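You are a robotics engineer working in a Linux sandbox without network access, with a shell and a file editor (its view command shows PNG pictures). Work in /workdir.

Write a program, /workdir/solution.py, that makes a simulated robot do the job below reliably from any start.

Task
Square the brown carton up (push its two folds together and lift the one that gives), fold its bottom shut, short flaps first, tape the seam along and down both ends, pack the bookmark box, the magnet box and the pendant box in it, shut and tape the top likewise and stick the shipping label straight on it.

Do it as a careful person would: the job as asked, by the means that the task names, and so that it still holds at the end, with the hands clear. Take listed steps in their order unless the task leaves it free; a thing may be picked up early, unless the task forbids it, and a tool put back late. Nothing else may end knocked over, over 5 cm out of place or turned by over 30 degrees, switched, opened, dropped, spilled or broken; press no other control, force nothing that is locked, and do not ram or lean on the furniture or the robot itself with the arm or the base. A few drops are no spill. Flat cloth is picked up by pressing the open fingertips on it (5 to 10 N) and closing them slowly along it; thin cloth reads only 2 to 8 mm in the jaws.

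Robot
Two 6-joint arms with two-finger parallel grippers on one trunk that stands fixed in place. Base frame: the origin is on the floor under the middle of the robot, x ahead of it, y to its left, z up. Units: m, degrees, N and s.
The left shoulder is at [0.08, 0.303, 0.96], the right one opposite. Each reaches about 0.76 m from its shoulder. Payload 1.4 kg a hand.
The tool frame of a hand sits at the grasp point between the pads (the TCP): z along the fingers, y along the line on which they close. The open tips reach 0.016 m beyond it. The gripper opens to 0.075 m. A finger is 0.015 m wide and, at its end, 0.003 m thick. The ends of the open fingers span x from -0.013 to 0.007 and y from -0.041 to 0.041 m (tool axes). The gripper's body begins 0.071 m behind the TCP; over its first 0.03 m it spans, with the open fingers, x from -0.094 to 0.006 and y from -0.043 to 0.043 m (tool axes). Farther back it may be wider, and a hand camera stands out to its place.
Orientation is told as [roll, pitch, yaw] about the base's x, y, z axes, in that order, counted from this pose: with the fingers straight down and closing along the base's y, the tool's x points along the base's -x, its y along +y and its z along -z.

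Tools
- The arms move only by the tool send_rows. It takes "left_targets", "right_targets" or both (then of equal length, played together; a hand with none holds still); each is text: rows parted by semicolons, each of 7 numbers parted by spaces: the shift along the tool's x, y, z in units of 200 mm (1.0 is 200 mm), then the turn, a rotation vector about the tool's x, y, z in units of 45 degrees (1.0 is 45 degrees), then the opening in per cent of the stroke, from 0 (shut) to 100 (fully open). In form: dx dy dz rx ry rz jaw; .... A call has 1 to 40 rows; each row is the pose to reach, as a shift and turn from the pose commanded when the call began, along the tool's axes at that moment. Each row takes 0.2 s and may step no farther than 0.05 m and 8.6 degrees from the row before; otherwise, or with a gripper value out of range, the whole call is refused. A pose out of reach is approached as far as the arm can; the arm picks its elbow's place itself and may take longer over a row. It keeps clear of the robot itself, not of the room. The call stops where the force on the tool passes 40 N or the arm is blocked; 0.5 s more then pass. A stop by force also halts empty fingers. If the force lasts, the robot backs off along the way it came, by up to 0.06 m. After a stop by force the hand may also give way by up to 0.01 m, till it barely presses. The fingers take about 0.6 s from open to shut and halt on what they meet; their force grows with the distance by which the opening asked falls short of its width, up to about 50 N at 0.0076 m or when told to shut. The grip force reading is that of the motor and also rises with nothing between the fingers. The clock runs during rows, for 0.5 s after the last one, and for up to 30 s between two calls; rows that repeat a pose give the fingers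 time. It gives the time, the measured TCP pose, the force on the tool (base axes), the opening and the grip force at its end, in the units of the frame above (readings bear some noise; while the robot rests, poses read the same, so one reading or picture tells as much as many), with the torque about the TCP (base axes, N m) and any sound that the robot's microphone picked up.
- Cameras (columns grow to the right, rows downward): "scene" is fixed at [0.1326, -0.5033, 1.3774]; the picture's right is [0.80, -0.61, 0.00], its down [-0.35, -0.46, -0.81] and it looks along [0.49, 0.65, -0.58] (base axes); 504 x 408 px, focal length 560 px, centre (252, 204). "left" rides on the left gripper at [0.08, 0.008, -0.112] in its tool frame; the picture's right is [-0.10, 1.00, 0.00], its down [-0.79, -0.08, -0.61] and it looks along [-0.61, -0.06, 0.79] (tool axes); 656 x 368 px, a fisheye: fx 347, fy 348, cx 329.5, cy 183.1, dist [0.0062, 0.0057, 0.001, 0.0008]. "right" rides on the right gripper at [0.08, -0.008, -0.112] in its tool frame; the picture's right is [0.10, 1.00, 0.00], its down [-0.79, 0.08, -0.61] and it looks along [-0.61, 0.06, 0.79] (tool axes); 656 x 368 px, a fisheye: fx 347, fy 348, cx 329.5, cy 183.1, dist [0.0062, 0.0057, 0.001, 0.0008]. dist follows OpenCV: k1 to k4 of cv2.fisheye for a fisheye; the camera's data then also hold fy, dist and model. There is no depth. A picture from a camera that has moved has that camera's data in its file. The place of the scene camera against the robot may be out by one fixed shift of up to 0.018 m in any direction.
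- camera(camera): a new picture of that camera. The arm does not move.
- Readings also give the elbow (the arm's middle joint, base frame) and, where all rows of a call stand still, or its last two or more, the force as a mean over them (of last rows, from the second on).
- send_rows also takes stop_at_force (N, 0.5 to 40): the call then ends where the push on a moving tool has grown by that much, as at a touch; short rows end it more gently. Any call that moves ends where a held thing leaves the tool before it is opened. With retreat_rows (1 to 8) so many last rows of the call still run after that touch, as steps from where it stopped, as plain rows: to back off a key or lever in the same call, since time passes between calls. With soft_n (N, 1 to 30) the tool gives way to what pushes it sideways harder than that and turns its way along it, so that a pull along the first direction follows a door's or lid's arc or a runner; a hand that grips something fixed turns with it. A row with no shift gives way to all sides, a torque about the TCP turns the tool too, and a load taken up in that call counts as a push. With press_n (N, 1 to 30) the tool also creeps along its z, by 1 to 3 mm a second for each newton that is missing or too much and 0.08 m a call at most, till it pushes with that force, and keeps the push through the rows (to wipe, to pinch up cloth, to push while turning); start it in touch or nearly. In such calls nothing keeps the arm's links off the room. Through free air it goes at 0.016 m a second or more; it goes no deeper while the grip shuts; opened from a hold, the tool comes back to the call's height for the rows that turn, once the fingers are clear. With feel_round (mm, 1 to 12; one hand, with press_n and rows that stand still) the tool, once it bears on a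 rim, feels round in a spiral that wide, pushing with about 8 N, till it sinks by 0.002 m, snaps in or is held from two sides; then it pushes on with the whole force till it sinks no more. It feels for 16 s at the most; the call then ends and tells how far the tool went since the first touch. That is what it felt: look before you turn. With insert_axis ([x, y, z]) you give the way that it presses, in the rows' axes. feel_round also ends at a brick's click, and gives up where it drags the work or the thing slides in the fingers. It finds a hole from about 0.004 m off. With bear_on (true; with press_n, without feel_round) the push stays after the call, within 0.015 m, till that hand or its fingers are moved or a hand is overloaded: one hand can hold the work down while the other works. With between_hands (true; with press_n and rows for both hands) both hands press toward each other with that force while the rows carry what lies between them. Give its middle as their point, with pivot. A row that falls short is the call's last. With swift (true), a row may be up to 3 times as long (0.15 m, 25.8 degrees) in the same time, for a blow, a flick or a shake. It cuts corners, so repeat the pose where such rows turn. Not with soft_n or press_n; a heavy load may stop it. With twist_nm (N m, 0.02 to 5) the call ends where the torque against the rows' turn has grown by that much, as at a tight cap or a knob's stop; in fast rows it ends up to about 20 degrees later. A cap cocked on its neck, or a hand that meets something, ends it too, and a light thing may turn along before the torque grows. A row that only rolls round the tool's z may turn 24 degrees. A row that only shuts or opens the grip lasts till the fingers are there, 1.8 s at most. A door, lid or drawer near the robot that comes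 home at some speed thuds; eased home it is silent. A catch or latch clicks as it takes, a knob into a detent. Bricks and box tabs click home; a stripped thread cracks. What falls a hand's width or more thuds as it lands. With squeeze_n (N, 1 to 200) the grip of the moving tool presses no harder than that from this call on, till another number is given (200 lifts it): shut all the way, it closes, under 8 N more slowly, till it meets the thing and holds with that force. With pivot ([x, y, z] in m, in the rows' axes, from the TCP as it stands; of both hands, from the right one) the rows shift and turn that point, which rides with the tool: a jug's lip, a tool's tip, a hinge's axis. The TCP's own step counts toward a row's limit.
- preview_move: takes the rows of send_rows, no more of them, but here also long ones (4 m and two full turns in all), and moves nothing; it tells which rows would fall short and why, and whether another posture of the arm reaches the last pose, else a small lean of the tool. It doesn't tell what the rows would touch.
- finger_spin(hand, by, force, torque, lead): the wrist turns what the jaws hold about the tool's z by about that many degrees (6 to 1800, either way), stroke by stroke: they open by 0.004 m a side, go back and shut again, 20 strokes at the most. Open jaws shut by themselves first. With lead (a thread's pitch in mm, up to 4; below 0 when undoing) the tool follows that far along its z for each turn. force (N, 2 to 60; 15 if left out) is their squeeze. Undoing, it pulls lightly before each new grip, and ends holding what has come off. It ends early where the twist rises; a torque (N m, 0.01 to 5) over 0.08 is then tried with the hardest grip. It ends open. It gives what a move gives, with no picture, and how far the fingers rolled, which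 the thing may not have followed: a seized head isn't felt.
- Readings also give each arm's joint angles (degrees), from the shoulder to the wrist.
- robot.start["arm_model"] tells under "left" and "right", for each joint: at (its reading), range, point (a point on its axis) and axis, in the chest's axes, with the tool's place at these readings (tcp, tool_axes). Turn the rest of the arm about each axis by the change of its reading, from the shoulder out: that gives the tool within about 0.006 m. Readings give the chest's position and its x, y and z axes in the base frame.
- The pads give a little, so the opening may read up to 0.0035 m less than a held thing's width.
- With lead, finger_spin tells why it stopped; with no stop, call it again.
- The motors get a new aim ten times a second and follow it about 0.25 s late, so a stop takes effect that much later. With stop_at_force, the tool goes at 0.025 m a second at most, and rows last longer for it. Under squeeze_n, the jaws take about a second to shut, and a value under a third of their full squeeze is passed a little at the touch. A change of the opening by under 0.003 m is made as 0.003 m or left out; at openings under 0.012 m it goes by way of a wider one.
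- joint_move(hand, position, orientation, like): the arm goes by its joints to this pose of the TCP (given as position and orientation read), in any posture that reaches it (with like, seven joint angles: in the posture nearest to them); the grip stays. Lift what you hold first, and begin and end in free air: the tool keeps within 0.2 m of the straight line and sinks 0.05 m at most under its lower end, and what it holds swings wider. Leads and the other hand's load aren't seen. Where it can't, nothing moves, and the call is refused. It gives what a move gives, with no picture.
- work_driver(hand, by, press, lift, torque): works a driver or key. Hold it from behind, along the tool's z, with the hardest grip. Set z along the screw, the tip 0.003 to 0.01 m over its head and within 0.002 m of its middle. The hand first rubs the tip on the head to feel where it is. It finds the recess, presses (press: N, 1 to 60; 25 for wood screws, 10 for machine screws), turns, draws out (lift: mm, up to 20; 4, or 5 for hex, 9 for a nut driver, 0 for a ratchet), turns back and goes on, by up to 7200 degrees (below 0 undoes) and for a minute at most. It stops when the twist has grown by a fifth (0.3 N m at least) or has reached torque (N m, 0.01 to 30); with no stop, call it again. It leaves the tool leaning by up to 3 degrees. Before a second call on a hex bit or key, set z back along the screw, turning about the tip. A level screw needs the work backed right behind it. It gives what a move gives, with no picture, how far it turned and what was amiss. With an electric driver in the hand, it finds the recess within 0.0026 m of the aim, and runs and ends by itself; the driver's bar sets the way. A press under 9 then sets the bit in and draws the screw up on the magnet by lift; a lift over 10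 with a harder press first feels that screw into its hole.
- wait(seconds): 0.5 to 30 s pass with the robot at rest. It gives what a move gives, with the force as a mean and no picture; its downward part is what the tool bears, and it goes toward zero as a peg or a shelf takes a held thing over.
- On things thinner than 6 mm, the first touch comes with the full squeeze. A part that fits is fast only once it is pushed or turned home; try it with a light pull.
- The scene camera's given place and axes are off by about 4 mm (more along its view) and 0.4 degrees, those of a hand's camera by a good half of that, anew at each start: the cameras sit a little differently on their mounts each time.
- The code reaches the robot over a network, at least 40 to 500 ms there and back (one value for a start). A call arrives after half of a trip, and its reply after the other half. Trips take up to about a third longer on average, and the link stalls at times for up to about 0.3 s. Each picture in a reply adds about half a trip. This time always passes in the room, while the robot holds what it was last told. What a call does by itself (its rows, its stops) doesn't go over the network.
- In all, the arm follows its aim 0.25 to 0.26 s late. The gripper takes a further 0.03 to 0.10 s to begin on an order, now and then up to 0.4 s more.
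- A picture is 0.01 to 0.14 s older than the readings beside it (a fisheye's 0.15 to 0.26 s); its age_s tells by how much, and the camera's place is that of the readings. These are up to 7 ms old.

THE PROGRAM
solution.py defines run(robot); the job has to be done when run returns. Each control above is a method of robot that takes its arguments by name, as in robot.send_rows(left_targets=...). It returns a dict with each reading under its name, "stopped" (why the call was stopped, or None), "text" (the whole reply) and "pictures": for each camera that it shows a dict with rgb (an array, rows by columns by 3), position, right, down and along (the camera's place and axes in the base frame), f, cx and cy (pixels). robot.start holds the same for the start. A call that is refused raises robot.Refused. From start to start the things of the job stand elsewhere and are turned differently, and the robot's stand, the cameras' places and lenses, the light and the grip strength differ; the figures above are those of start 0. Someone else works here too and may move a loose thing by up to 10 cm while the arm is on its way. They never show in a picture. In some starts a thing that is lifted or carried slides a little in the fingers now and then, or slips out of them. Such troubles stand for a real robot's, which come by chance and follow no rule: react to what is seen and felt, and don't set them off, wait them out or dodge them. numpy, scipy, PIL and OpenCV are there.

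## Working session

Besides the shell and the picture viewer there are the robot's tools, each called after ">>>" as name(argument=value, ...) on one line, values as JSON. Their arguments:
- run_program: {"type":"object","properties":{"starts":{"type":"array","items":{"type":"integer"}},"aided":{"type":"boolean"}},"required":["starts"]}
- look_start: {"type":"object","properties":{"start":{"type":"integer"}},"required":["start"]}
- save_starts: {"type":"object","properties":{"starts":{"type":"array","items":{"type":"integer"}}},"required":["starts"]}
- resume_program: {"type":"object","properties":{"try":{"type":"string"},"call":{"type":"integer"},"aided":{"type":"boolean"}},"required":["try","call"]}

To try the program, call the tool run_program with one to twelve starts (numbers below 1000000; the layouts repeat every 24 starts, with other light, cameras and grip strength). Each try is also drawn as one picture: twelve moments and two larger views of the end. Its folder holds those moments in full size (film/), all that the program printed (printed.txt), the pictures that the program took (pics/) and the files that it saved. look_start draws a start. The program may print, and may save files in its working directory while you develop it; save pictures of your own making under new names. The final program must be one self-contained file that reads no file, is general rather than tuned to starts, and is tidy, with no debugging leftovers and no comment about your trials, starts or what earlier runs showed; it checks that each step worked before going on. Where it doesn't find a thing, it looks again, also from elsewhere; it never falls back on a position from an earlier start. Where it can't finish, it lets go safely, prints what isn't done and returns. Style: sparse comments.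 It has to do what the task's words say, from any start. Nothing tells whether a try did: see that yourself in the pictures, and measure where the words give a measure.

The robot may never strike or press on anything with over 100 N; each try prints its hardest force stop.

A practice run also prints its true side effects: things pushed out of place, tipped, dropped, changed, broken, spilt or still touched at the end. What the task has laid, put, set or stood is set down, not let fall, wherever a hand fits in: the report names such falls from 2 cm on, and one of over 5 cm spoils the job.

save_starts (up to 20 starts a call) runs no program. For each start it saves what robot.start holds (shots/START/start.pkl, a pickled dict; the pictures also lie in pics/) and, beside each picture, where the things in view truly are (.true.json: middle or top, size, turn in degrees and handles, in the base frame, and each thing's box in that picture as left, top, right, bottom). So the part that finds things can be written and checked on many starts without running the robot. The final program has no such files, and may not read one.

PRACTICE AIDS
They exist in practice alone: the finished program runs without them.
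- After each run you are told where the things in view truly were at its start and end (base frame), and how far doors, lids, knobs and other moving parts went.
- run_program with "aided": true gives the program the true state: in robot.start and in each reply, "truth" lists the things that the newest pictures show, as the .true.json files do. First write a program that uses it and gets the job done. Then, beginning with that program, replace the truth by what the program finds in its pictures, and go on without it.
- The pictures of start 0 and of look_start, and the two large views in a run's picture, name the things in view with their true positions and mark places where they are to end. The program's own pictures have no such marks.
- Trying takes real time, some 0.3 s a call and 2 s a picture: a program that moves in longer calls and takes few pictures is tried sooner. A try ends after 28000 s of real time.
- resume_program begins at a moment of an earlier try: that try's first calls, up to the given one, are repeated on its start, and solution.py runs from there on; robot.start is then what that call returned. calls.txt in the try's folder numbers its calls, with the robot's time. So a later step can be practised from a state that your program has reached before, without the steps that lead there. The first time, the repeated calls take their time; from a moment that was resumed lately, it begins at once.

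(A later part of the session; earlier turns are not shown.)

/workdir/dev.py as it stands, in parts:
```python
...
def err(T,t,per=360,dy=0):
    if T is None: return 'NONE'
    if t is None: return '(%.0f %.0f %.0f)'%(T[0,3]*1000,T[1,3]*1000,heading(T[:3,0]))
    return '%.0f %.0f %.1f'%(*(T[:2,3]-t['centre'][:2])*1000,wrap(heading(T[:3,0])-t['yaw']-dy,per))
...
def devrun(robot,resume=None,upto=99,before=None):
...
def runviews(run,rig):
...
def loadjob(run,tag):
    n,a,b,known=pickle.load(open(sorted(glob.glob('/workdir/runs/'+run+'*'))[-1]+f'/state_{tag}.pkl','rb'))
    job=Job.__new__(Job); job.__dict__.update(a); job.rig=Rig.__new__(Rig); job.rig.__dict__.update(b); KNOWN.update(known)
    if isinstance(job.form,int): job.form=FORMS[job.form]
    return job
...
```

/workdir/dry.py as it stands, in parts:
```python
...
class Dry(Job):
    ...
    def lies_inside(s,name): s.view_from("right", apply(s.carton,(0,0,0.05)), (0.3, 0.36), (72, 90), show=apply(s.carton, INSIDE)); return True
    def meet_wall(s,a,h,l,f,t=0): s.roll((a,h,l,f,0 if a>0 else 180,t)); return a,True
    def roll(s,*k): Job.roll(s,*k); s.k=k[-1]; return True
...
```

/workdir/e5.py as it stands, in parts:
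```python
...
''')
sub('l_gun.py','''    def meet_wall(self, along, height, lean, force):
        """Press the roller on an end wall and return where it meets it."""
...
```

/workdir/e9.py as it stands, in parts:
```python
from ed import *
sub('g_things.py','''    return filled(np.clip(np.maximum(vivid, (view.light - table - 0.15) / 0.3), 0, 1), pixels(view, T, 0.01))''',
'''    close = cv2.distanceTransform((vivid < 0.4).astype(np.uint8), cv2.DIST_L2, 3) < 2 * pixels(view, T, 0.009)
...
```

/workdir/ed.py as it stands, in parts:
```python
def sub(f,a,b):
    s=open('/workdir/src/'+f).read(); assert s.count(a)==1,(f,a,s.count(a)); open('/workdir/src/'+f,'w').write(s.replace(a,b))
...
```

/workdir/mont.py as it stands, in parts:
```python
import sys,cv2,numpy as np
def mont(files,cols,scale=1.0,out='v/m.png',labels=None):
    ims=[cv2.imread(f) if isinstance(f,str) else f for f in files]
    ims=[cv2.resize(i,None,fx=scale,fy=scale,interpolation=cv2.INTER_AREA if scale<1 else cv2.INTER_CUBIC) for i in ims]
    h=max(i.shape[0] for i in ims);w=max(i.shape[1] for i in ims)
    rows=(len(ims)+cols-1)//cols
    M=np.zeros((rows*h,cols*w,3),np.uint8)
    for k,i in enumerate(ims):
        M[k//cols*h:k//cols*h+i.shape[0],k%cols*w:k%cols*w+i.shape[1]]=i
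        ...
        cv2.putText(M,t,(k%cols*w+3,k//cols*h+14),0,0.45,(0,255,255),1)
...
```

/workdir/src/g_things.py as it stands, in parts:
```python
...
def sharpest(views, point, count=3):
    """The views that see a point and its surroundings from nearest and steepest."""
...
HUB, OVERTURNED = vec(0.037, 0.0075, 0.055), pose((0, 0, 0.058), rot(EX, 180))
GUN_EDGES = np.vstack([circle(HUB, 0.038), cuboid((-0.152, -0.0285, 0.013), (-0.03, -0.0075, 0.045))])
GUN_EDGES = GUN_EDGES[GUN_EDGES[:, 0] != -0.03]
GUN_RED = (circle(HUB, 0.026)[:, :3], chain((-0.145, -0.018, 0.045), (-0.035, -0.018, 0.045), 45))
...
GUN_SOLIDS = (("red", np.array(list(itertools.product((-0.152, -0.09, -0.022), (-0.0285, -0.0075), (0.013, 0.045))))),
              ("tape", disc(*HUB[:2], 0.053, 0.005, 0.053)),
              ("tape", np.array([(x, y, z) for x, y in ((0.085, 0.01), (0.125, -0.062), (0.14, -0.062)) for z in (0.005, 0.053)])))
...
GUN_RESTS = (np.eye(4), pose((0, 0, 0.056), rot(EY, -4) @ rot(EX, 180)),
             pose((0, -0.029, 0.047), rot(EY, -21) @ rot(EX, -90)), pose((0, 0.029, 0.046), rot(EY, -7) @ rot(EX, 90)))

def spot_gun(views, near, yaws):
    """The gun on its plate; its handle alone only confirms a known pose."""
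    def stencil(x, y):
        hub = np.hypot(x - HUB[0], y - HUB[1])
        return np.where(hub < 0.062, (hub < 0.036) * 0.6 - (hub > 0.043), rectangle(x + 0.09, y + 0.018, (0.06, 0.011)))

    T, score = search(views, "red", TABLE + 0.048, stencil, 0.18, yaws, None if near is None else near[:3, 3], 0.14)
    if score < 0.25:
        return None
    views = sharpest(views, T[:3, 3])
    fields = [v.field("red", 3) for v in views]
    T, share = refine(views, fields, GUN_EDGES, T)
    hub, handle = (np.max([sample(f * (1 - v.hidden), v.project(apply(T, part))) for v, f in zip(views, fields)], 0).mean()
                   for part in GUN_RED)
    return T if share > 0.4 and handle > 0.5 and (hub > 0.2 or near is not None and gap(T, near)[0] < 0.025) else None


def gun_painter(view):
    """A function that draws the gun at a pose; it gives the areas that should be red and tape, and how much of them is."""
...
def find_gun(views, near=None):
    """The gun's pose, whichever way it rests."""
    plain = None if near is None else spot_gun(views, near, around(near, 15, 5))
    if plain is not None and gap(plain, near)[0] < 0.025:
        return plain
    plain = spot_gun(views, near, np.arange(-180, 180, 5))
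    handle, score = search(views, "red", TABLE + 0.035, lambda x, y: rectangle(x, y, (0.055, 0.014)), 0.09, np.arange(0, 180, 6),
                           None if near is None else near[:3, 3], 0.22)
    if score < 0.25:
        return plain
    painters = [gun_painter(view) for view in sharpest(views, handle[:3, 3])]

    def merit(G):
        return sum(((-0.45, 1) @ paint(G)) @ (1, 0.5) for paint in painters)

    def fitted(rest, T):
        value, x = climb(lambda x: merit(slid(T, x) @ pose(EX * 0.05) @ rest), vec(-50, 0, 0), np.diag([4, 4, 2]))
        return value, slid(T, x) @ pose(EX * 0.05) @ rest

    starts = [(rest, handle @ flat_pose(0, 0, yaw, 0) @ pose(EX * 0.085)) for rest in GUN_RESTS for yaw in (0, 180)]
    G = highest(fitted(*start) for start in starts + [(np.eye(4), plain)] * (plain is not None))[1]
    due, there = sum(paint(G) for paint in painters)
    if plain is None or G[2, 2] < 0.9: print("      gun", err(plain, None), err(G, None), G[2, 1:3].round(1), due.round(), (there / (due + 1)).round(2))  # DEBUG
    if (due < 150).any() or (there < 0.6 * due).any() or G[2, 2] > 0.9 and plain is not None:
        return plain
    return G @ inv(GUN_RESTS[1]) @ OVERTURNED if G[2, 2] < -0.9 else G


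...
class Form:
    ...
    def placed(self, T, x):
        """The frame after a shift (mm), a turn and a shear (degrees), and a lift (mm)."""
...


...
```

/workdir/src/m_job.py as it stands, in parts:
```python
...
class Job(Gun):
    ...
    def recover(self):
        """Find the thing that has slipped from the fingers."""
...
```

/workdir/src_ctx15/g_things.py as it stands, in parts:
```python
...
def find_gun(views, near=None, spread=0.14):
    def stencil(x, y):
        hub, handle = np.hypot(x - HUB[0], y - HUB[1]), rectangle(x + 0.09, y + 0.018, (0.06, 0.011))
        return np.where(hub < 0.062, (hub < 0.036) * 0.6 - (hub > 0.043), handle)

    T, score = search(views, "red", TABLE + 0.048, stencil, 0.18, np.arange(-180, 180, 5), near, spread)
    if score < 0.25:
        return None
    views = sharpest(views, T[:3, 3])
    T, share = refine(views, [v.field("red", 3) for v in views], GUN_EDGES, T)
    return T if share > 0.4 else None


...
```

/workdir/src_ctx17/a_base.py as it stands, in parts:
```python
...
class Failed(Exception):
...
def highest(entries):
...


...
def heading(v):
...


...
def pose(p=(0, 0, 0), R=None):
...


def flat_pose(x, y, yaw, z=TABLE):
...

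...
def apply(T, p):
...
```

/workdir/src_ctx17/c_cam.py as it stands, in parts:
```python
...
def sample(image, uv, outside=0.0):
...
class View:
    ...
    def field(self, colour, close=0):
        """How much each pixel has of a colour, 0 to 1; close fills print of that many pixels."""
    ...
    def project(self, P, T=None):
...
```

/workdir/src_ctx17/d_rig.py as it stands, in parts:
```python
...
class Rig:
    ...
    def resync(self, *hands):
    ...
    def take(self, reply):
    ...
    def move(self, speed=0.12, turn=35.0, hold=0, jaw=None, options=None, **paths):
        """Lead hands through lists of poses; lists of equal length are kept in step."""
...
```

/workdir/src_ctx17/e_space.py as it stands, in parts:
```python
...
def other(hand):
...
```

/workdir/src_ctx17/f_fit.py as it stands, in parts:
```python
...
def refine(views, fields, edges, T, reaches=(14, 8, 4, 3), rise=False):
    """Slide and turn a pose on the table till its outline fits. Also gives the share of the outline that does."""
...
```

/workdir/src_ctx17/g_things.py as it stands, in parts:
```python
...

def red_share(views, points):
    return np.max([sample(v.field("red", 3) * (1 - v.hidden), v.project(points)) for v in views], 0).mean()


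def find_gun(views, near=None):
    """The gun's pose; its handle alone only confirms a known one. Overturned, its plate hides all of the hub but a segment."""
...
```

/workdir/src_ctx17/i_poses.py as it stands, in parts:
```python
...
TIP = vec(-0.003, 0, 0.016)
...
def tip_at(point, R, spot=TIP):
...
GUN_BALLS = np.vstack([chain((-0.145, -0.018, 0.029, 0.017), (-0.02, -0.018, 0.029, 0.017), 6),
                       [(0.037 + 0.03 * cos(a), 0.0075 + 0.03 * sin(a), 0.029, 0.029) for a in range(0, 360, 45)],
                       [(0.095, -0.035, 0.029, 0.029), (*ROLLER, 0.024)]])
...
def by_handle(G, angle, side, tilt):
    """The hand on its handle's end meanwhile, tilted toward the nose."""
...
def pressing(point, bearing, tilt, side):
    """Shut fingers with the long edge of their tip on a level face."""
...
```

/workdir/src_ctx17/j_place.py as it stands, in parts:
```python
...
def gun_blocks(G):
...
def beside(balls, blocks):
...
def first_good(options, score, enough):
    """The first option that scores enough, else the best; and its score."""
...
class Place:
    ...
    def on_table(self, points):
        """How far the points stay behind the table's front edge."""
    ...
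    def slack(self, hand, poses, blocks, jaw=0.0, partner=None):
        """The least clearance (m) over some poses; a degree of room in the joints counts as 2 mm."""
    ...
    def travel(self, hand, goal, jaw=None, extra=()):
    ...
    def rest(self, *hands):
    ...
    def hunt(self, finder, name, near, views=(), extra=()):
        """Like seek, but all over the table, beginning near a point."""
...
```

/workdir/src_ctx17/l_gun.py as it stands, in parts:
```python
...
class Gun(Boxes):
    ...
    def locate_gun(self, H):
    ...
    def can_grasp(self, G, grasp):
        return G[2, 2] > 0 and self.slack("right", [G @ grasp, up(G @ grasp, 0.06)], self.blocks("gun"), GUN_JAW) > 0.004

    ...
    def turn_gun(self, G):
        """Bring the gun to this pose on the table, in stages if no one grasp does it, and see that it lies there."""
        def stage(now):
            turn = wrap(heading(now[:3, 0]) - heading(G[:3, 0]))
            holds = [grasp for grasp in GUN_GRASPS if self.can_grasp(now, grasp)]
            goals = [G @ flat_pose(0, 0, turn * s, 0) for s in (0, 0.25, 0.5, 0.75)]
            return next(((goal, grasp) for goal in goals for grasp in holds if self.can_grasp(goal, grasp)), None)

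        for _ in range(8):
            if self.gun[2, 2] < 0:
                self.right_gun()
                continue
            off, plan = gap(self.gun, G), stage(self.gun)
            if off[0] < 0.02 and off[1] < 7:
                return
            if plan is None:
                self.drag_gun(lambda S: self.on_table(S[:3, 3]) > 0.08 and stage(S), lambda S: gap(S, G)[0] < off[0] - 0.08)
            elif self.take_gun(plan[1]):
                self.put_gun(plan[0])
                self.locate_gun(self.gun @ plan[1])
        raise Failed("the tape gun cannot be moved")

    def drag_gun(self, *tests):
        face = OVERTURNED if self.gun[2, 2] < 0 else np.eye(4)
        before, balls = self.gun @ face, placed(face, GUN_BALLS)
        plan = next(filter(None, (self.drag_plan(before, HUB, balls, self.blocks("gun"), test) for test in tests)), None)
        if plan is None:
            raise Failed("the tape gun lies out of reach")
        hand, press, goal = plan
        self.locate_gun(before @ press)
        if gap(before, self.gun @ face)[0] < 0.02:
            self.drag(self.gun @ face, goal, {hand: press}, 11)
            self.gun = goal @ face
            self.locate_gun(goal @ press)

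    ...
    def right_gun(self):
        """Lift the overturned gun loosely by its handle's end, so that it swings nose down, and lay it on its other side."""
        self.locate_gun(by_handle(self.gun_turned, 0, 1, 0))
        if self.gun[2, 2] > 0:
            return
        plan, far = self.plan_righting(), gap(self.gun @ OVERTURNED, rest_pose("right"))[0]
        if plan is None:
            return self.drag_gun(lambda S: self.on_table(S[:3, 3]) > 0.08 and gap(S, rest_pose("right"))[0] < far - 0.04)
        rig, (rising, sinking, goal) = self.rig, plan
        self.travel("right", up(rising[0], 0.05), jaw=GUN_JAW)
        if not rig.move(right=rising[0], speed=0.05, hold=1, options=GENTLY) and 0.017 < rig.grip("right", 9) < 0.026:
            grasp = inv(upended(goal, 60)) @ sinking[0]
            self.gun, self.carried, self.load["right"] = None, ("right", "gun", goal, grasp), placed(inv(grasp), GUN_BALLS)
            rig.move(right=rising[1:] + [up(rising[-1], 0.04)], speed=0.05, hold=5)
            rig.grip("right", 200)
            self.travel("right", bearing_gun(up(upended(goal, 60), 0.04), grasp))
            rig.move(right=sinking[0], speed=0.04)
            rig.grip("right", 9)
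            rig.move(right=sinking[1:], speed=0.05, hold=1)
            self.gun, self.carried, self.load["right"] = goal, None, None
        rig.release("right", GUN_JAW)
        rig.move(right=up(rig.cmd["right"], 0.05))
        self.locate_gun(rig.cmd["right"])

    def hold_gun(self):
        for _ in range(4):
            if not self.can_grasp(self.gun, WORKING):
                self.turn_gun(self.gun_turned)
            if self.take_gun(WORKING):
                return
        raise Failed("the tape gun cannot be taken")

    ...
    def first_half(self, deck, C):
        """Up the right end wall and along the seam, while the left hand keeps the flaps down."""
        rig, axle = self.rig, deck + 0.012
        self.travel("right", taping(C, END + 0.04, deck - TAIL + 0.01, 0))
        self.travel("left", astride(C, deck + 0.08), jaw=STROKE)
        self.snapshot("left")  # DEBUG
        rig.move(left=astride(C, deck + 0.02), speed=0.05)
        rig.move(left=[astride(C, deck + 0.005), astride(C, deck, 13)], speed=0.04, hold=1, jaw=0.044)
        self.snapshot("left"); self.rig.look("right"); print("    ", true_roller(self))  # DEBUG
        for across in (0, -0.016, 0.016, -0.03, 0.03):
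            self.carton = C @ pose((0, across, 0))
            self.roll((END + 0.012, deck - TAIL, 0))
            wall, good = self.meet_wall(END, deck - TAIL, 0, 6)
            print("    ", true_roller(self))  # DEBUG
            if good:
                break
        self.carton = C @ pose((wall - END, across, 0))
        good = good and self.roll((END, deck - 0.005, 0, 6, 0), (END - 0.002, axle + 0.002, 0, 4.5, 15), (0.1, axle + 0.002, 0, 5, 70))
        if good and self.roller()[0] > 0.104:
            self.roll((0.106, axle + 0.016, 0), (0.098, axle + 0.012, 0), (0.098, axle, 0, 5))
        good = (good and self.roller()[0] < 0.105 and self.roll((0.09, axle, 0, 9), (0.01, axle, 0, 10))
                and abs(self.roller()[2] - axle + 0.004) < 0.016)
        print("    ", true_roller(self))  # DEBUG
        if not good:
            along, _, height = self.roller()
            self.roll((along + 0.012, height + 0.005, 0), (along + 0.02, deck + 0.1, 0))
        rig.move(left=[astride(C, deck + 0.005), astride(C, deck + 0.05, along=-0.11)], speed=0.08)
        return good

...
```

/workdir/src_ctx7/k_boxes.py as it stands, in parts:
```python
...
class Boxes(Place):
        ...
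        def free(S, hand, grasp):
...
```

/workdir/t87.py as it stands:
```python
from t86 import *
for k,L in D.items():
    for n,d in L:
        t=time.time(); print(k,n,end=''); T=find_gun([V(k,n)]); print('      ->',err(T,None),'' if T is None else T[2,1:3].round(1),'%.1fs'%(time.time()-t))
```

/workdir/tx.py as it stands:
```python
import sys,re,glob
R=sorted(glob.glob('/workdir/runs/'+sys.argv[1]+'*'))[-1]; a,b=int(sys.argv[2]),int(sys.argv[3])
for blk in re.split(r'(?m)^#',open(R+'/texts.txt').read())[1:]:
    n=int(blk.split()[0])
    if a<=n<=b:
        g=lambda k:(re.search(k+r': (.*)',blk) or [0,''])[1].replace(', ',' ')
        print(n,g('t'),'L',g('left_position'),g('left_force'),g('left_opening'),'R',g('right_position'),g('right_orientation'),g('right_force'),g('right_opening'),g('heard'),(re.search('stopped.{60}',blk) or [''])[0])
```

```bash
cd /workdir && python3 - <<'E'
from ed import *
sub('g_things.py','''    starts = [(rest, handle @ flat_pose(0, 0, yaw, 0) @ pose(EX * 0.085)) for rest in GUN_RESTS for yaw in (0, 180)]
    G = highest(fitted(*start) for start in starts + [(np.eye(4), plain)] * (plain is not None))[1]
''','''    starts = [handle @ flat_pose(0, 0, yaw, 0) @ pose(EX * 0.085) for yaw in (0, 180)]
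    starts += [flat_pose(*T[:2, 3], heading(T[:3, 0])) for T in (near, plain) if T is not None]
    G = highest(fitted(rest, T) for rest in GUN_RESTS for T in starts)[1]
''')
sub('g_things.py','(there < 0.6 * due).any()','(there < due * (0.72, 0.4)).any()')
sub('l_gun.py','return G[2, 2] > 0 and self.slack','return G[2, 2] > 0.9 and self.slack')
sub('l_gun.py','''            if self.gun[2, 2] < 0:
                self.right_gun()
                continue
''','''            if self.gun[2, 2] < 0.9:
                self.locate_gun(by_handle(self.gun_turned, 0, 1, 0))
                if self.gun[2, 2] < -0.9:
                    self.right_gun()
                elif self.gun[2, 2] < 0.9:
                    self.tip_gun()
                continue
''')
sub('l_gun.py','''        self.locate_gun(by_handle(self.gun_turned, 0, 1, 0))
        if self.gun[2, 2] > 0:
            return
        plan, far''','''        plan, far''')
sub('l_gun.py','''        if gap(before, self.gun @ face)[0] < 0.02:
''','''        if np.all(np.less(gap(before, self.gun @ face), (0.02, 20))):
''')
sub('l_gun.py','''    def hold_gun(self):''','''    def tip_gun(self):
        """Lay the gun that stands on its edge onto its plate, or onto its hub if only that side is free."""
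        G, blocks = self.gun, self.blocks("gun")

        def way(side, hand, bearing, tilt, face):
            point, push = apply(G, (*HUB[:2], 0.029 + 0.024 * side)) + EZ * 0.04, -side * G[:3, 2]
            R = pressing(point, bearing, tilt, face)[:3, :3]
            return [tip_at(point + push * s + EZ * z, R) for s, z in ((-0.03, 0.05), (-0.03, 0), (0.075, 0), (0.075, 0.05))]

        def score(option):
            fallen = placed(G, GUN_BALLS) * (1, 1, 0, 1) + (*(-0.07 * option[0] * G[:2, 2]), TABLE + 0.029, 0)
            poses = way(*option)
            return min(beside(fallen, blocks) + 0.01, self.on_table(fallen[6:]), self.slack(option[1], poses, blocks),
                       self.slack(option[1], poses[:2], gun_blocks(G)))

        option, value = first_good(list(itertools.product((1, -1), ("right", "left"), range(0, 360, 30), (10, 35, 55), (1, -1))), score, 0.01)
        print("   tipping", option, value)  # DEBUG
        if value < -0.02:
            raise Failed("the tape gun stands out of reach")
        hand, poses = option[1], way(*option)
        self.rest(other(hand))
        self.travel(hand, poses[0], jaw=0.0)
        self.rig.move(speed=0.04, **{hand: poses[1:]})
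        self.gun = self.hunt(find_gun, "tape gun", apply(poses[2], TIP) - EZ * 0.05)

    def hold_gun(self):''')
sub('l_gun.py','for across in (0, -0.016, 0.016, -0.03, 0.03):','for across in (-0.007, -0.023, 0.009, -0.037, 0.023):')
E
sed -i 's/def meet_wall(s,a,h,l,f,t=0): s.roll((a,h,l,f,0 if a>0 else 180,t))/def meet_wall(s,a,h,l,f): s.roll((a,h,l,f,0 if a>0 else 180))/' dry.py; grep -n "def pressing" -A6 src/i_poses.py; sed -n 34,44p src/j_place.py;  python3 t87.py | paste -sd' ' | sed 's/s \(edge\|08\)/s\n\1/g' | sed 's/ gun .*->/ ->/; s/  */ /g' | paste -sd';'; cat > t80.py <<'E'
from dev import *
import sys,io,contextlib
for run in sys.argv[1:]:
    job=loadjob(run,1); rig=job.rig; out=[]
    for name,v in runviews(run,rig):
        if v.name!='right' or v.T[1,3]>-0.2: continue
        with contextlib.redirect_stdout(io.StringIO()): T=find_gun([v])
        old=spot_gun([v],None,np.arange(-180,180,5))
        if T is None: continue
        a,b=err(old,None),err(T,None)+('' if T[2,2]>0.9 else '!!'+str(T[2,1:3].round(1)))
        out.append('.' if a==b else ' '+name[:3]+a+'->'+b)
    print(run,err(job.gun_home,None),err(job.gun_turned,None),''.join(out))
E
(python3 t80.py 087_start55 087_start59 083_start32 > o1.txt &  python3 t80.py 087_start60 083_start43 083_start58 > o2.txt; wait); cat o1.txt o2.txt
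```

```text
169:def pressing(point, bearing, tilt, side):
170-    """Shut fingers with the long edge of their tip on a level face."""
171-    ahead = vec(cos(bearing), sin(bearing), 0)
172-    return tip_at(point, aim(ahead * sin(tilt) - EZ * cos(tilt), side * np.cross(EZ, ahead)))
173-
174-
175-PACKING_OFFSET = 0.016
def first_good(options, score, enough):
    """The first option that scores enough, else the best; and its score."""
    best = (None, -1.0)
    for option in options:
        value = score(option)
        if value > best[1]:
            best = (option, value)
        if value >= enough:
            break
    return best

edge 522_right -> NONE 0.7s;edge 525_right -> NONE 0.8s;edge 528_right -> (515 -505 44) [-0.9 0. ] 0.7s;edge 532_right -> (511 -503 42) [-0.9 0. ] 0.7s;edge 535_right -> NONE 0.7s;edge 538_right -> NONE 0.5s;edge 541_right -> NONE 0.6s;edge 545_left -> NONE 0.8s;edge 548_left -> (510 -420 97) [0. 1.] 0.8s;edge 551_right -> (512 -504 42) [-0.9 0. ] 0.8s;edge 554_right -> (516 -504 42) [-0.9 0. ] 0.7s;edge 558_right -> (510 -508 43) [-0.9 0. ] 0.7s;edge 562_right -> (513 -503 42) [-0.9 0. ] 0.7s;edge 567_right -> (513 -507 43) [-0.9 0. ] 0.8s;edge 570_right -> (513 -503 44) [-0.9 0. ] 0.7s;edge 573_right -> (514 -506 43) [-0.9 0. ] 0.8s;edge 576_right -> NONE 0.8s;edge 579_right -> NONE 0.5s;edge 582_right -> NONE 0.7s;edge 585_right -> NONE 0.6s;edge 589_left -> NONE 0.8s;edge 592_left -> NONE 0.8s;081_start44 122_right -> NONE 0.8s;081_start44 125_right -> NONE 0.8s;081_start44 136_right -> NONE 0.7s;081_start44 139_right -> NONE 0.7s;081_start44 142_right -> NONE 0.7s;081_start44 146_right -> (474 -421 122) [ 0. -1.] 0.8s;082_start44 150_right -> NONE 0.8s;082_start44 153_right -> (473 -422 121) [ 0. -1.] 0.7s;082_start44 157_right -> NONE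 0.9s;082_start44 160_right -> (476 -420 123) [ 0. -1.] 0.7s;082_start44 172_right -> (713 -791 130) [0. 1.] 0.9s;082_start44 175_right -> NONE 0.6s;082_start44 185_right -> (504 -428 29) [0. 1.] 0.8s;082_start44 188_right -> (503 -430 29) [0. 1.] 0.7s;082_start44 200_right -> (515 -442 48) [0. 1.] 0.7s
087_start55 (574 -430 15) (494 -430 47) ... 097NONE->(582 -538 12) 101NONE->(585 -535 14)..... 325NONE->(498 -424 48) 367NONE->(497 -426 47) 372NONE->(495 -426 44) 423NONE->(497 -427 48) 443NONE->(495 -426 44) 479NONE->(495 -426 44) 526NONE->(496 -427 49)...
087_start59 (473 -466 2) (473 -466 40)  007NONE->(454 -402 161)!![-0.9  0. ]..... 348NONE->(435 -390 168)!![-0.9  0. ] 351NONE->(470 -463 44) 402NONE->(435 -389 167)!![-0.9  0. ] 436NONE->(435 -390 168)!![-0.9  0. ] 485NONE->(433 -391 167)!![-0.9  0. ].. 546NONE->(485 -471 36)... 601NONE->(475 -465 6)
083_start32 (519 -491 -2) (499 -491 54)  007NONE->(526 -491 -4). 056NONE->(519 -422 148)!![-0.9  0. ].. 100NONE->(501 -489 54)... 428NONE->(456 -412 165)!![-0.9  0. ]. 547NONE->(448 -418 168)!![-0.9  0. ]. 614NONE->(492 -502 54)..
087_start60 (468 -419 1) (488 -419 61) ...... 281NONE->(428 -354 179)!![-0.9  0. ]... 352NONE->(433 -389 173)!![1. 0.] 361NONE->(490 -417 61) 373NONE->(434 -390 174)!![1. 0.] 382NONE->(489 -416 60) 387NONE->(489 -416 60) 390NONE->(456 -430 102)!![-0.9  0. ] 407NONE->(489 -416 60) 440NONE->(490 -417 61) 476NONE->(490 -414 61) 522NONE->(490 -418 62).... 622NONE->(470 -419 4)
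083_start43 (504 -404 3) (504 -404 54)  007NONE->(458 -394 160)!![1. 0.] 081NONE->(499 -402 5) 084NONE->(499 -402 5) 098NONE->(502 -401 55).... 354NONE->(446 -386 174)!![1. 0.] 363NONE->(445 -383 -148)!![-0.9  0. ] 375NONE->(448 -389 178)!![1. 0.] 384NONE->(448 -389 178)!![1. 0.].... 553NONE->(503 -407 56). 602NONE->(499 -410 55) 613NONE->(497 -404 5) 644NONE->(499 -401 6)
083_start58 (515 -412 -5) (535 -512 40) .. 072NONE->(585 -351 94)!![-0.9  0. ].. 101NONE->(533 -515 40)... 259NONE->(488 -456 177)!![-0.9  0. ] 452NONE->(491 -452 176)!![-0.9  0. ] 485NONE->(492 -446 174)!![-0.9  0. ] 604NONE->(536 -513 40).
```

```bash
cd /workdir && python3 - <<'E'
from ed import *
sub('g_things.py','''    fields = [v.field("red", 3) for v in views]
    T, share = refine(views, fields, GUN_EDGES, T)
    hub, handle = (np.max([sample(f * (1 - v.hidden), v.project(apply(T, part))) for v, f in zip(views, fields)], 0).mean()
                   for part in GUN_RED)
''','''    T, share = refine(views, [v.field("red", 3) for v in views], GUN_EDGES, T)
    hub, handle = (red_share(views, apply(T, part)) for part in GUN_RED)
''')
sub('g_things.py','''def spot_gun(''','''def red_share(views, points):
    return np.max([sample(v.field("red", 3) * (1 - v.hidden), v.project(points)) for v in views], 0).mean()


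def spot_gun(''')
sub('g_things.py','''    painters = [gun_painter(view) for view in sharpest(views, handle[:3, 3])]
''','''    views = sharpest(views, handle[:3, 3])
    painters = [gun_painter(view) for view in views]
''')
sub('g_things.py','''    if (due < 150).any() or (there < due * (0.72, 0.4)).any() or G[2, 2] > 0.9 and plain is not None:
''','''    sure = (there > due * (0.72, 0.4)).all() and due.min() > 150 and red_share(views, apply(G, GUN_RED[1] - EZ * 0.016)) > 0.6
    if not sure or G[2, 2] > 0.9 and plain is not None:
''')
E
python3 t87.py | paste -sd' ' | sed 's/s \(edge\|08\)/s\n\1/g' | sed 's/ gun .*->/ ->/; s/  */ /g' | grep -v NONE | paste -sd';';(python3 t80.py 087_start55 087_start59 083_start32 > o1.txt &  python3 t80.py 087_start60 083_start43 083_start58 > o2.txt; wait); cat o1.txt o2.txt | sed 's/NONE->//g'
```

```text
edge 528_right -> (515 -505 44) [-0.9 0. ] 0.7s;edge 532_right -> (511 -503 42) [-0.9 0. ] 0.7s;edge 548_left -> (510 -420 97) [0. 1.] 0.8s;edge 554_right -> (516 -504 42) [-0.9 0. ] 0.7s;edge 558_right -> (510 -508 43) [-0.9 0. ] 0.7s;edge 562_right -> (513 -503 42) [-0.9 0. ] 0.7s;edge 567_right -> (513 -507 43) [-0.9 0. ] 0.6s;edge 573_right -> (514 -506 43) [-0.9 0. ] 0.7s;081_start44 146_right -> (474 -421 122) [ 0. -1.] 0.7s;082_start44 160_right -> (476 -420 123) [ 0. -1.] 0.7s;082_start44 172_right -> (713 -791 130) [0. 1.] 0.8s;082_start44 185_right -> (504 -428 29) [0. 1.] 0.7s;082_start44 188_right -> (503 -430 29) [0. 1.] 0.6s;082_start44 200_right -> (515 -442 48) [0. 1.] 0.6s
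087_start55 (574 -430 15) (494 -430 47) ... 097(582 -538 12) 101(585 -535 14)........
087_start59 (473 -466 2) (473 -466 40)  007(454 -402 161)!![-0.9  0. ]..... 348(435 -390 168)!![-0.9  0. ] 402(435 -389 167)!![-0.9  0. ] 436(435 -390 168)!![-0.9  0. ] 485(433 -391 167)!![-0.9  0. ].. 546(485 -471 36)...
083_start32 (519 -491 -2) (499 -491 54) . 056(519 -422 148)!![-0.9  0. ].. 100(501 -489 54)... 428(456 -412 165)!![-0.9  0. ]. 547(448 -418 168)!![-0.9  0. ]. 614(492 -502 54)..
087_start60 (468 -419 1) (488 -419 61) ...... 281(428 -354 179)!![-0.9  0. ]... 390(456 -430 102)!![-0.9  0. ]....
083_start43 (504 -404 3) (504 -404 54)  007(458 -394 160)!![1. 0.] 081(499 -402 5) 084(499 -402 5) 098(502 -401 55).... 354(446 -386 174)!![1. 0.] 363(445 -383 -148)!![-0.9  0. ] 375(448 -389 178)!![1. 0.] 384(448 -389 178)!![1. 0.]..... 602(499 -410 55) 613(497 -404 5) 644(499 -401 6)
083_start58 (515 -412 -5) (535 -512 40) .... 101(533 -515 40)... 259(488 -456 177)!![-0.9  0. ] 452(491 -452 176)!![-0.9  0. ] 485(492 -446 174)!![-0.9  0. ] 604(536 -513 40).
```

```bash
cd /workdir && cat > t89.py <<'E'
from dev import *
ims=[]
for run,names in (('087_start59',('007_right','348_right')),('087_start60',('390_right',)),('083_start43',('354_right',))):
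    job=loadjob(run,1)
    for name,v in runviews(run,job.rig):
        if name in names:
            G=find_gun([v]); im=v.rgb[...,::-1].copy()
            for c,P in GUN_SOLIDS: cv2.polylines(im,[cv2.convexHull(v.project(apply(G,P)).astype(np.int32))],True,(0,255,0) if c=='red' else (255,255,0),1)
            ims.append(im)
        if name==names[-1]: break
cv2.imwrite('v/m.png',np.vstack([np.hstack(ims[:2]),np.hstack(ims[2:])]))
E
python3 t89.py
```

```text
      gun NONE (454 -402 161) [-0.9  0. ] [374. 672.] [0.8  0.46]
      gun NONE (435 -390 168) [-0.9  0. ] [564. 770.] [0.79 0.62]
      gun NONE (456 -430 102) [-0.9  0. ] [635. 575.] [0.8  0.57]
      gun NONE (446 -386 174) [1. 0.] [440. 649.] [0.89 0.81]
```

View /workdir/v/m.png

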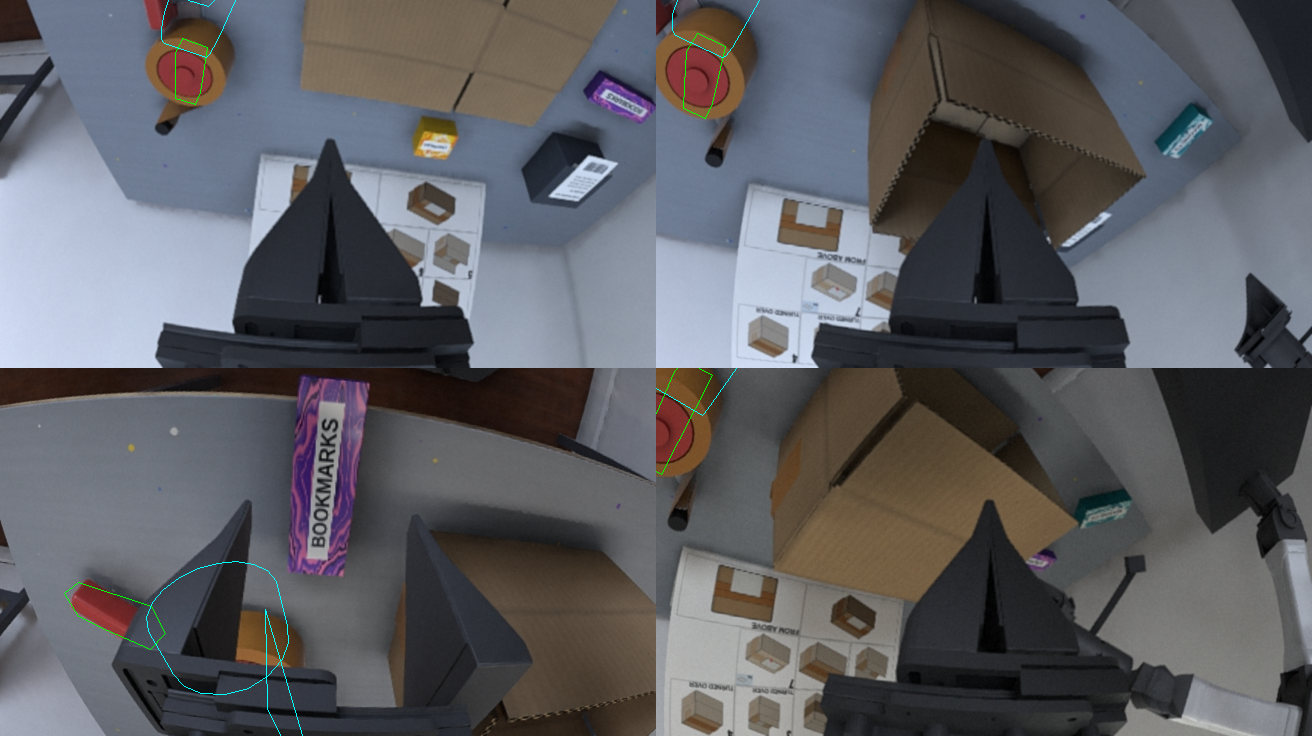

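```bash
cd /workdir && python3 - <<'E'
from ed import *
sub('g_things.py','''    sure = (there > due * (0.72, 0.4)).all() and due.min() > 150 and red_share(views, apply(G, GUN_RED[1] - EZ * 0.016)) > 0.6
''','''    sure = ((there > due * (0.72, 0.4)).all() and due.min() > 150 and red_share(views, apply(G, GUN_RED[1] - EZ * 0.016)) > 0.6
            and min(sample(v.hidden, v.project(apply(G, GUN_SOLIDS[1][1])), 1.0).mean() for v in views) < 0.45)
''')
E
python3 t87.py | paste -sd' ' | sed 's/s \(edge\|08\)/s\n\1/g' | sed 's/ gun .*->/ ->/; s/  */ /g' | grep -v NONE | cut -d' ' -f2 | paste -sd' ';(python3 t80.py 087_start59 083_start32 > o1.txt &  python3 t80.py 087_start60 083_start43 > o2.txt; wait); cat o1.txt o2.txt | sed 's/NONE->//g'; grep -n "SLIPPED" -B3 -A3 runs/087_start61/log.txt | cut -c1-200; sed -n 478,486p runs/087_start61/calls.txt
cat > solution.py <<'E'
import sys; sys.path.insert(0,'/workdir')
from dev import *
def run(robot):
    def before(job):
        rig=job.rig; rig.take(robot.start); rig.resync(*HANDS)
        job.carried=("right","gun",job.gun,WORKING); job.gun=None
        job.recover()
    devrun(robot,('087_start61','10'),before=before)
E
```

```text
528_right 548_left 554_right 558_right 562_right 567_right 573_right 146_right 160_right 172_right 185_right
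087_start59 (473 -466 2) (473 -466 40) ..........
083_start32 (519 -491 -2) (499 -491 54) ..........
087_start60 (468 -419 1) (488 -419 61) .............
083_start43 (504 -404 3) (504 -404 54) .........
221-      fit left [ 4.5 -2.4  0.4  0.   0.1] 0.96
222-   steadying (0.03489643095309169, 86) [-0.004 -0.036 18.703 50.418 35.859]
223-   !#480 {'heard': 'thud', 'stopped in row 20 (right hand)': 'the held thing left the tool; the commanded pose is now the measured one', 'stopped': 'stopped in row 20 (right hand): the held thing 
224:  SLIPPED gun [ 0.49  -0.421  1.098]
225-he above exception, another exception occurred:
226-
227-Traceback (most recent call last):
478 914.3 s wait
479 914.5 s camera
480 920.9 s send_rows
481 922.5 s send_rows
482 924.8 s send_rows
483 927.7 s send_rows
484 928.9 s wait
485 929.1 s camera
486 931.4 s send_rows
```

>>> resume_program(try="087_start61", call=480, aided=true)

```text
start 61: the program ran to its end; ended at 1447 s after 261 calls; force stops 0; side effects: none; picture: runs/088_start61/film.png
truly, at the start (base frame, m): brown carton middle [0.418, -0.168, 0.742], turned -98.0 degrees; bookmark box middle [0.469, 0.026, 0.751], turned 7.0 degrees; brown carton inside top [0.374, -0.162, 0.818], turned -98.0 degrees; magnet box middle [0.397, 0.139, 0.755], turned 37.0 degrees; pendant box middle [0.674, -0.015, 0.757], turned -102.0 degrees; shipping label middle [0.595, 0.138, 0.815], turned -93.0 degrees; brown carton left bottom flap middle [0.339, -0.122, 0.748], turned to 0.0 degrees (shut 90.0, open 0.0); brown carton front bottom flap middle [0.33, -0.156, 0.742], turned to 0.0 degrees (shut 90.0, open 0.0); brown carton left wall middle [0.423, -0.133, 0.748], turned to 2.0 degrees (shut 90.0, open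 0.0); brown carton back bottom flap middle [0.31, -0.305, 0.751], turned to 0.0 degrees (shut 90.0, open 0.0); brown carton back wall middle [0.398, -0.317, 0.751], turned to 178.0 degrees (shut 90.0, open 0.0); brown carton right bottom flap middle [0.309, -0.34, 0.744], turned to -0.0 degrees (shut 90.0, open 0.0); brown carton left top flap middle [0.507, -0.145, 0.748], turned to 0.0 degrees (shut 90.0, open 0.0); brown carton front top flap middle [0.506, -0.18, 0.742], turned to 0.0 degrees (shut 90.0, open 0.0); brown carton right wall middle [0.393, -0.352, 0.744], turned to 2.0 degrees (shut 90.0, open 0.0); label feeder middle [0.621, 0.136, 0.777], turned -93.0 degrees
truly, at the end (base frame, m): brown carton middle [0.517, -0.148, 0.792], turned -91.0 degrees; shipping label middle [0.417, -0.156, 0.845], turned -178.0 degrees; brown carton right top flap middle [0.438, -0.223, 0.839], turned to 90.0 degrees (shut 90.0, open 0.0); brown carton back top flap middle [0.402, -0.151, 0.843], turned to 90.3 degrees (shut 90.0, open 0.0); brown carton right wall middle [0.439, -0.261, 0.792], turned to 88.4 degrees (shut 90.0, open 0.0); brown carton front top flap middle [0.479, -0.148, 0.843], turned to 90.2 degrees (shut 90.0, open 0.0); brown carton back wall middle [0.363, -0.151, 0.792], turned to 91.6 degrees (shut 90.0, open 0.0); brown carton left top flap middle [0.442, -0.076, 0.839], turned to 90.0 degrees (shut 90.0, open 0.0); brown carton left wall middle [0.441, -0.037, 0.792], turned to 88.4 degrees (shut 90.0, open 0.0); label feeder middle [0.621, 0.136, 0.777], turned -93.0 degrees; red tape gun middle [0.527, -0.495, 0.769], turned 4.0 degrees
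truly, parts that move: brown carton left bottom flap turns from 90 (shut) to 0 (open) degrees: 0 at the start, 0 to 141.9 on the way, 89.7 at the end; brown carton front bottom flap turns from 90 (shut) to 0 (open) degrees: 0 at the start, 0 to 90.3 on the way, 90 at the end; brown carton left wall turns from 90 (shut) to 0 (open) degrees: 2 at the start, 2 to 135 on the way, 88.4 at the end; brown carton back bottom flap turns from 90 (shut) to 0 (open) degrees: 0 at the start, 0 to 90.3 on the way, 90 at the end; brown carton back wall turns from 90 (shut) to 0 (open) degrees: 178 at the start, 45 to 178 on the way, 91.6 at the end; brown carton right bottom flap turns from 90 (shut) to 0 (open) degrees: -0 at the start, -0 to 144.7 on the way, 89.7 at the end; brown carton left top flap turns from 90 (shut) to 0 (open) degrees: 0 at the start, 0 to 141 on the way, 90 at the end; brown carton front top flap turns from 90 (shut) to 0 (open) degrees: 0 at the start, -0.4 to 90.3 on the way, 90.2 at the end
```

```bash
cd /workdir && grep -n "gun \|tipping\|righting\|^==\|!#" runs/088_start61/log.txt | cut -c1-170 | head -20; python3 tx.py 087_start59 546 551 | cut -c1-330; grep -n "label" runs/087_start59/log.txt | cut -c1-200; grep -n "def peeling" -A22 src/i_poses.py
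```

```text
1:      gun NONE (622 -428 -3) [1. 0.] [512. 862.] [0.47 0.68]
2:      gun NONE (515 -560 16) [ 0. -1.] [310.   0.] [0.89 0.  ]
3:      gun NONE (511 -508 44) [-0.9  0. ] [1283. 1673.] [0.88 0.77]
4:      gun NONE (516 -506 45) [-0.9  0. ] [2055. 2365.] [0.85 0.84]
6:      gun NONE (512 -505 43) [-0.9  0. ] [1307. 2426.] [0.89 0.87]
7:   tipping (1, 'right', 0, 10, -1) 0.016226845733995448
8:      gun NONE (534 -542 28) [-0.9  0. ] [1393. 1878.] [0.93 0.7 ]
9:      gun NONE (532 -544 28) [-0.9  0. ] [1665. 3142.] [0.82 0.88]
10:   tipping (1, 'right', 0, 35, -1) 0.011569716768505942
11:      gun NONE (545 -589 13) [-0.9  0. ] [1489. 2299.] [0.96 0.76]
12:      gun NONE (545 -588 13) [-0.9  0. ] [2970. 3902.] [0.87 0.86]
13:   tipping (1, 'right', 0, 55, -1) 0.012832651854463905
14:      gun NONE (594 -801 -106) [0. 1.] [995.   0.] [0.73 0.  ]
28:   !#572 {'heard': 'thud', 'stopped in row 15 (right hand)': 'the held thing left the tool; the commanded pose is now the measured one', 'stopped': 'stopped in row 15 
29:  SLIPPED gun [ 0.528 -0.509  1.051]
42:   !#653 {'heard': 'rip, rip'}
44:   !#654 {'heard': 'rip, rip'}
47:   !#658 {'heard': 'rip, rip, rip, rip'}
53:   !#668 {'heard': 'snap'}
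62:   carton true-in-frame [ 2. 11. 52.] yaw -0.5 z-axis [-1.    0.01  0.  ] kb=90 kt=90 fb=90 ft=90 lb=90 lt=90 lW=88 rb=90 rt=90 |  gun -10 5 1.0
546 1039.0 L [0.4785 0.1558 0.8437] [0.2 -0.4 0.8] 0.036 R [0.3801 -0.2772 1.0385] [1.2 -22.1 5.8] [0.5 0.3 -0.8] 0.0  
548 1041.8 L [0.5272 0.1632 0.8331] [-1.3 0.6 0.6] 0.036 R [0.3801 -0.2771 1.0385] [1.2 -22.1 5.8] [-0.5 0.1 -1.9] 0.0  
549 1043.0 L [0.5309 0.1628 0.8426] [1.7 -2.2 0.9] 0.0003 R [0.3796 -0.2774 1.0387] [1.3 -22.0 5.7] [-1.2 0.1 -1.3] 0.0  stopped in row 1 (left hand): the force on the tool passed its limi
550 1044.2 L [0.5308 0.1628 0.8423] [0.7 -0.3 1.1] 0.0003 R [0.3796 -0.2774 1.0387] [1.2 -22.0 5.7] [-2.2 1.3 -1.3] 0.0  
551 1045.4 L [0.5307 0.1628 0.8423] [1.0 -0.7 1.2] 0.0003 R [0.3796 -0.2774 1.0387] [1.2 -22.0 5.7] [-1.6 -0.1 -1.3] 0.0  
252:-- 13 sticking the label on 00:05:13
254:   label (-1, 0, 30, 0) 0.03521881731860123 [ 0.002  0.001 -0.002]
200:def peeling(label, side, twist, pitch, roll):
201-    """The left hand's poses: before the label's free end, on it, and on the way out and up."""
202-    keys = ((0.047, 0.012), (0.03, 0), (0, 0), (0.032, 0.005), (0.06, 0.052), (0.06, 0.124))
203-    return [label @ tip_at((0.015 - LABEL_HALF[0] - out, 0, FEEDER_TOP + height),
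204-                           label_axes(side, twist, pitch, roll * (0.3 + out / 0.08)), (0, 0, 0.016)) for out, height in keys]
205-
206-
207-def laying(C, side, twist):
208-    """Its poses as it lays the label on the near flap, and as it leaves."""
209-    keys = ((-0.045, 0.11), (-0.043, 0.067), (-0.05, 0.042), (-0.057, 0.015), (-0.09, 0.022), (-0.14, 0.07))
210-    return [C @ pose(LABEL_PLACE + (along, 0, height), label_axes(side, twist, 20)) for along, height in keys]
```

View /workdir/runs/088_start61/film.png

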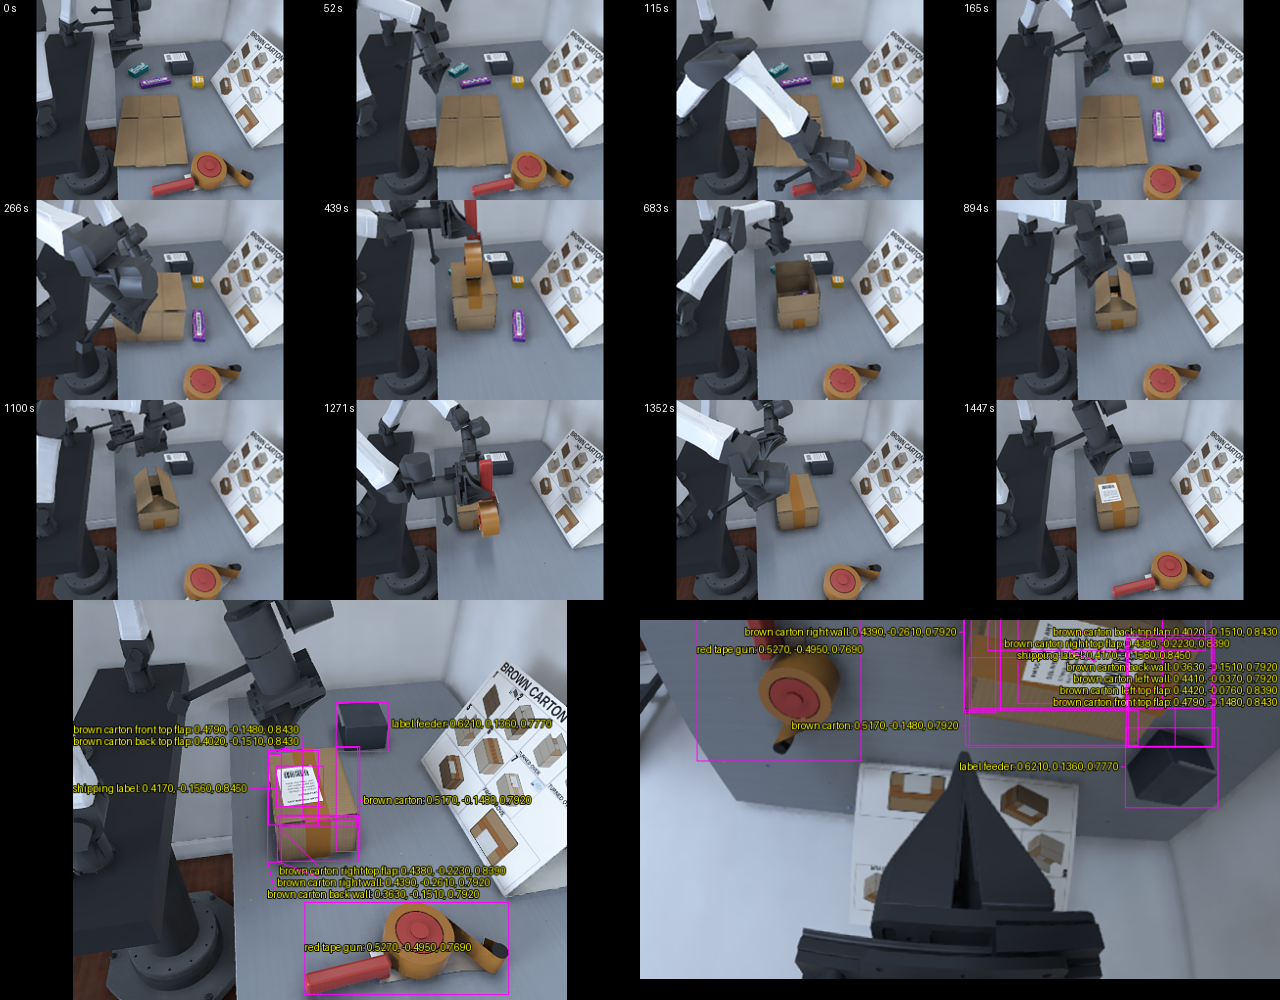

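```bash
cd /workdir && python3 - <<'E'
from ed import *
sub('l_gun.py','''            return [tip_at(point + push * s + EZ * z, R) for s, z in ((-0.03, 0.05), (-0.03, 0), (0.075, 0), (0.075, 0.05))]''',
'''            keys = ((-0.03, 0.05), (-0.03, -0.02), (-0.014, -0.02), (0.035, 0.015), (0.08, 0.015), (0.08, 0.05))
            return [tip_at(point + push * s + EZ * z, R) for s, z in keys]''')
sub('l_gun.py','apply(poses[2], TIP) - EZ * 0.05)','apply(poses[-2], TIP) - EZ * 0.06)')
E
grep -l "force on the tool passed" runs/0[678]*/log.txt | while read f; do echo "$f $(grep -B2 'force on the tool passed' $f | head -1 | cut -c1-80)"; done | tail; python3 - <<'E'
import glob,os
R='runs/087_start59'
calls=[l.split() for l in open(R+'/calls.txt') if l[0].isdigit()]
cams=[int(c[0]) for c in calls if c[3]=='camera']
pics=sorted([os.path.basename(f) for f in glob.glob(R+'/pics/*.png') if not os.path.basename(f).startswith('000')],key=lambda f:int(f.split('_')[0]))
L=[R+'/pics/'+p for c,p in zip(cams,pics) if 540<c<557]
print(L); os.system('python3 mont.py 2 1.0 '+' '.join(L[:4]))
E
```

```text
runs/065_start35/log.txt -- 13 sticking the label on 13:17:01
runs/072_start35/log.txt       fit left [ 4.1  2.2 -0.1  0.  -5.4] 0.89
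runs/072_start45/log.txt       fit left [ 6.2  1.3 -0.2  0.  -4.5] 1.00
runs/072_start58/log.txt == 3 done at call 179, 310 s
runs/087_start59/log.txt       fit left [ 4.4  2.5  0.1 -0.  -4.1] 0.93
['runs/087_start59/pics/574_left.png', 'runs/087_start59/pics/577_left.png', 'runs/087_start59/pics/580_left.png', 'runs/087_start59/pics/585_left.png', 'runs/087_start59/pics/588_left.png']
```

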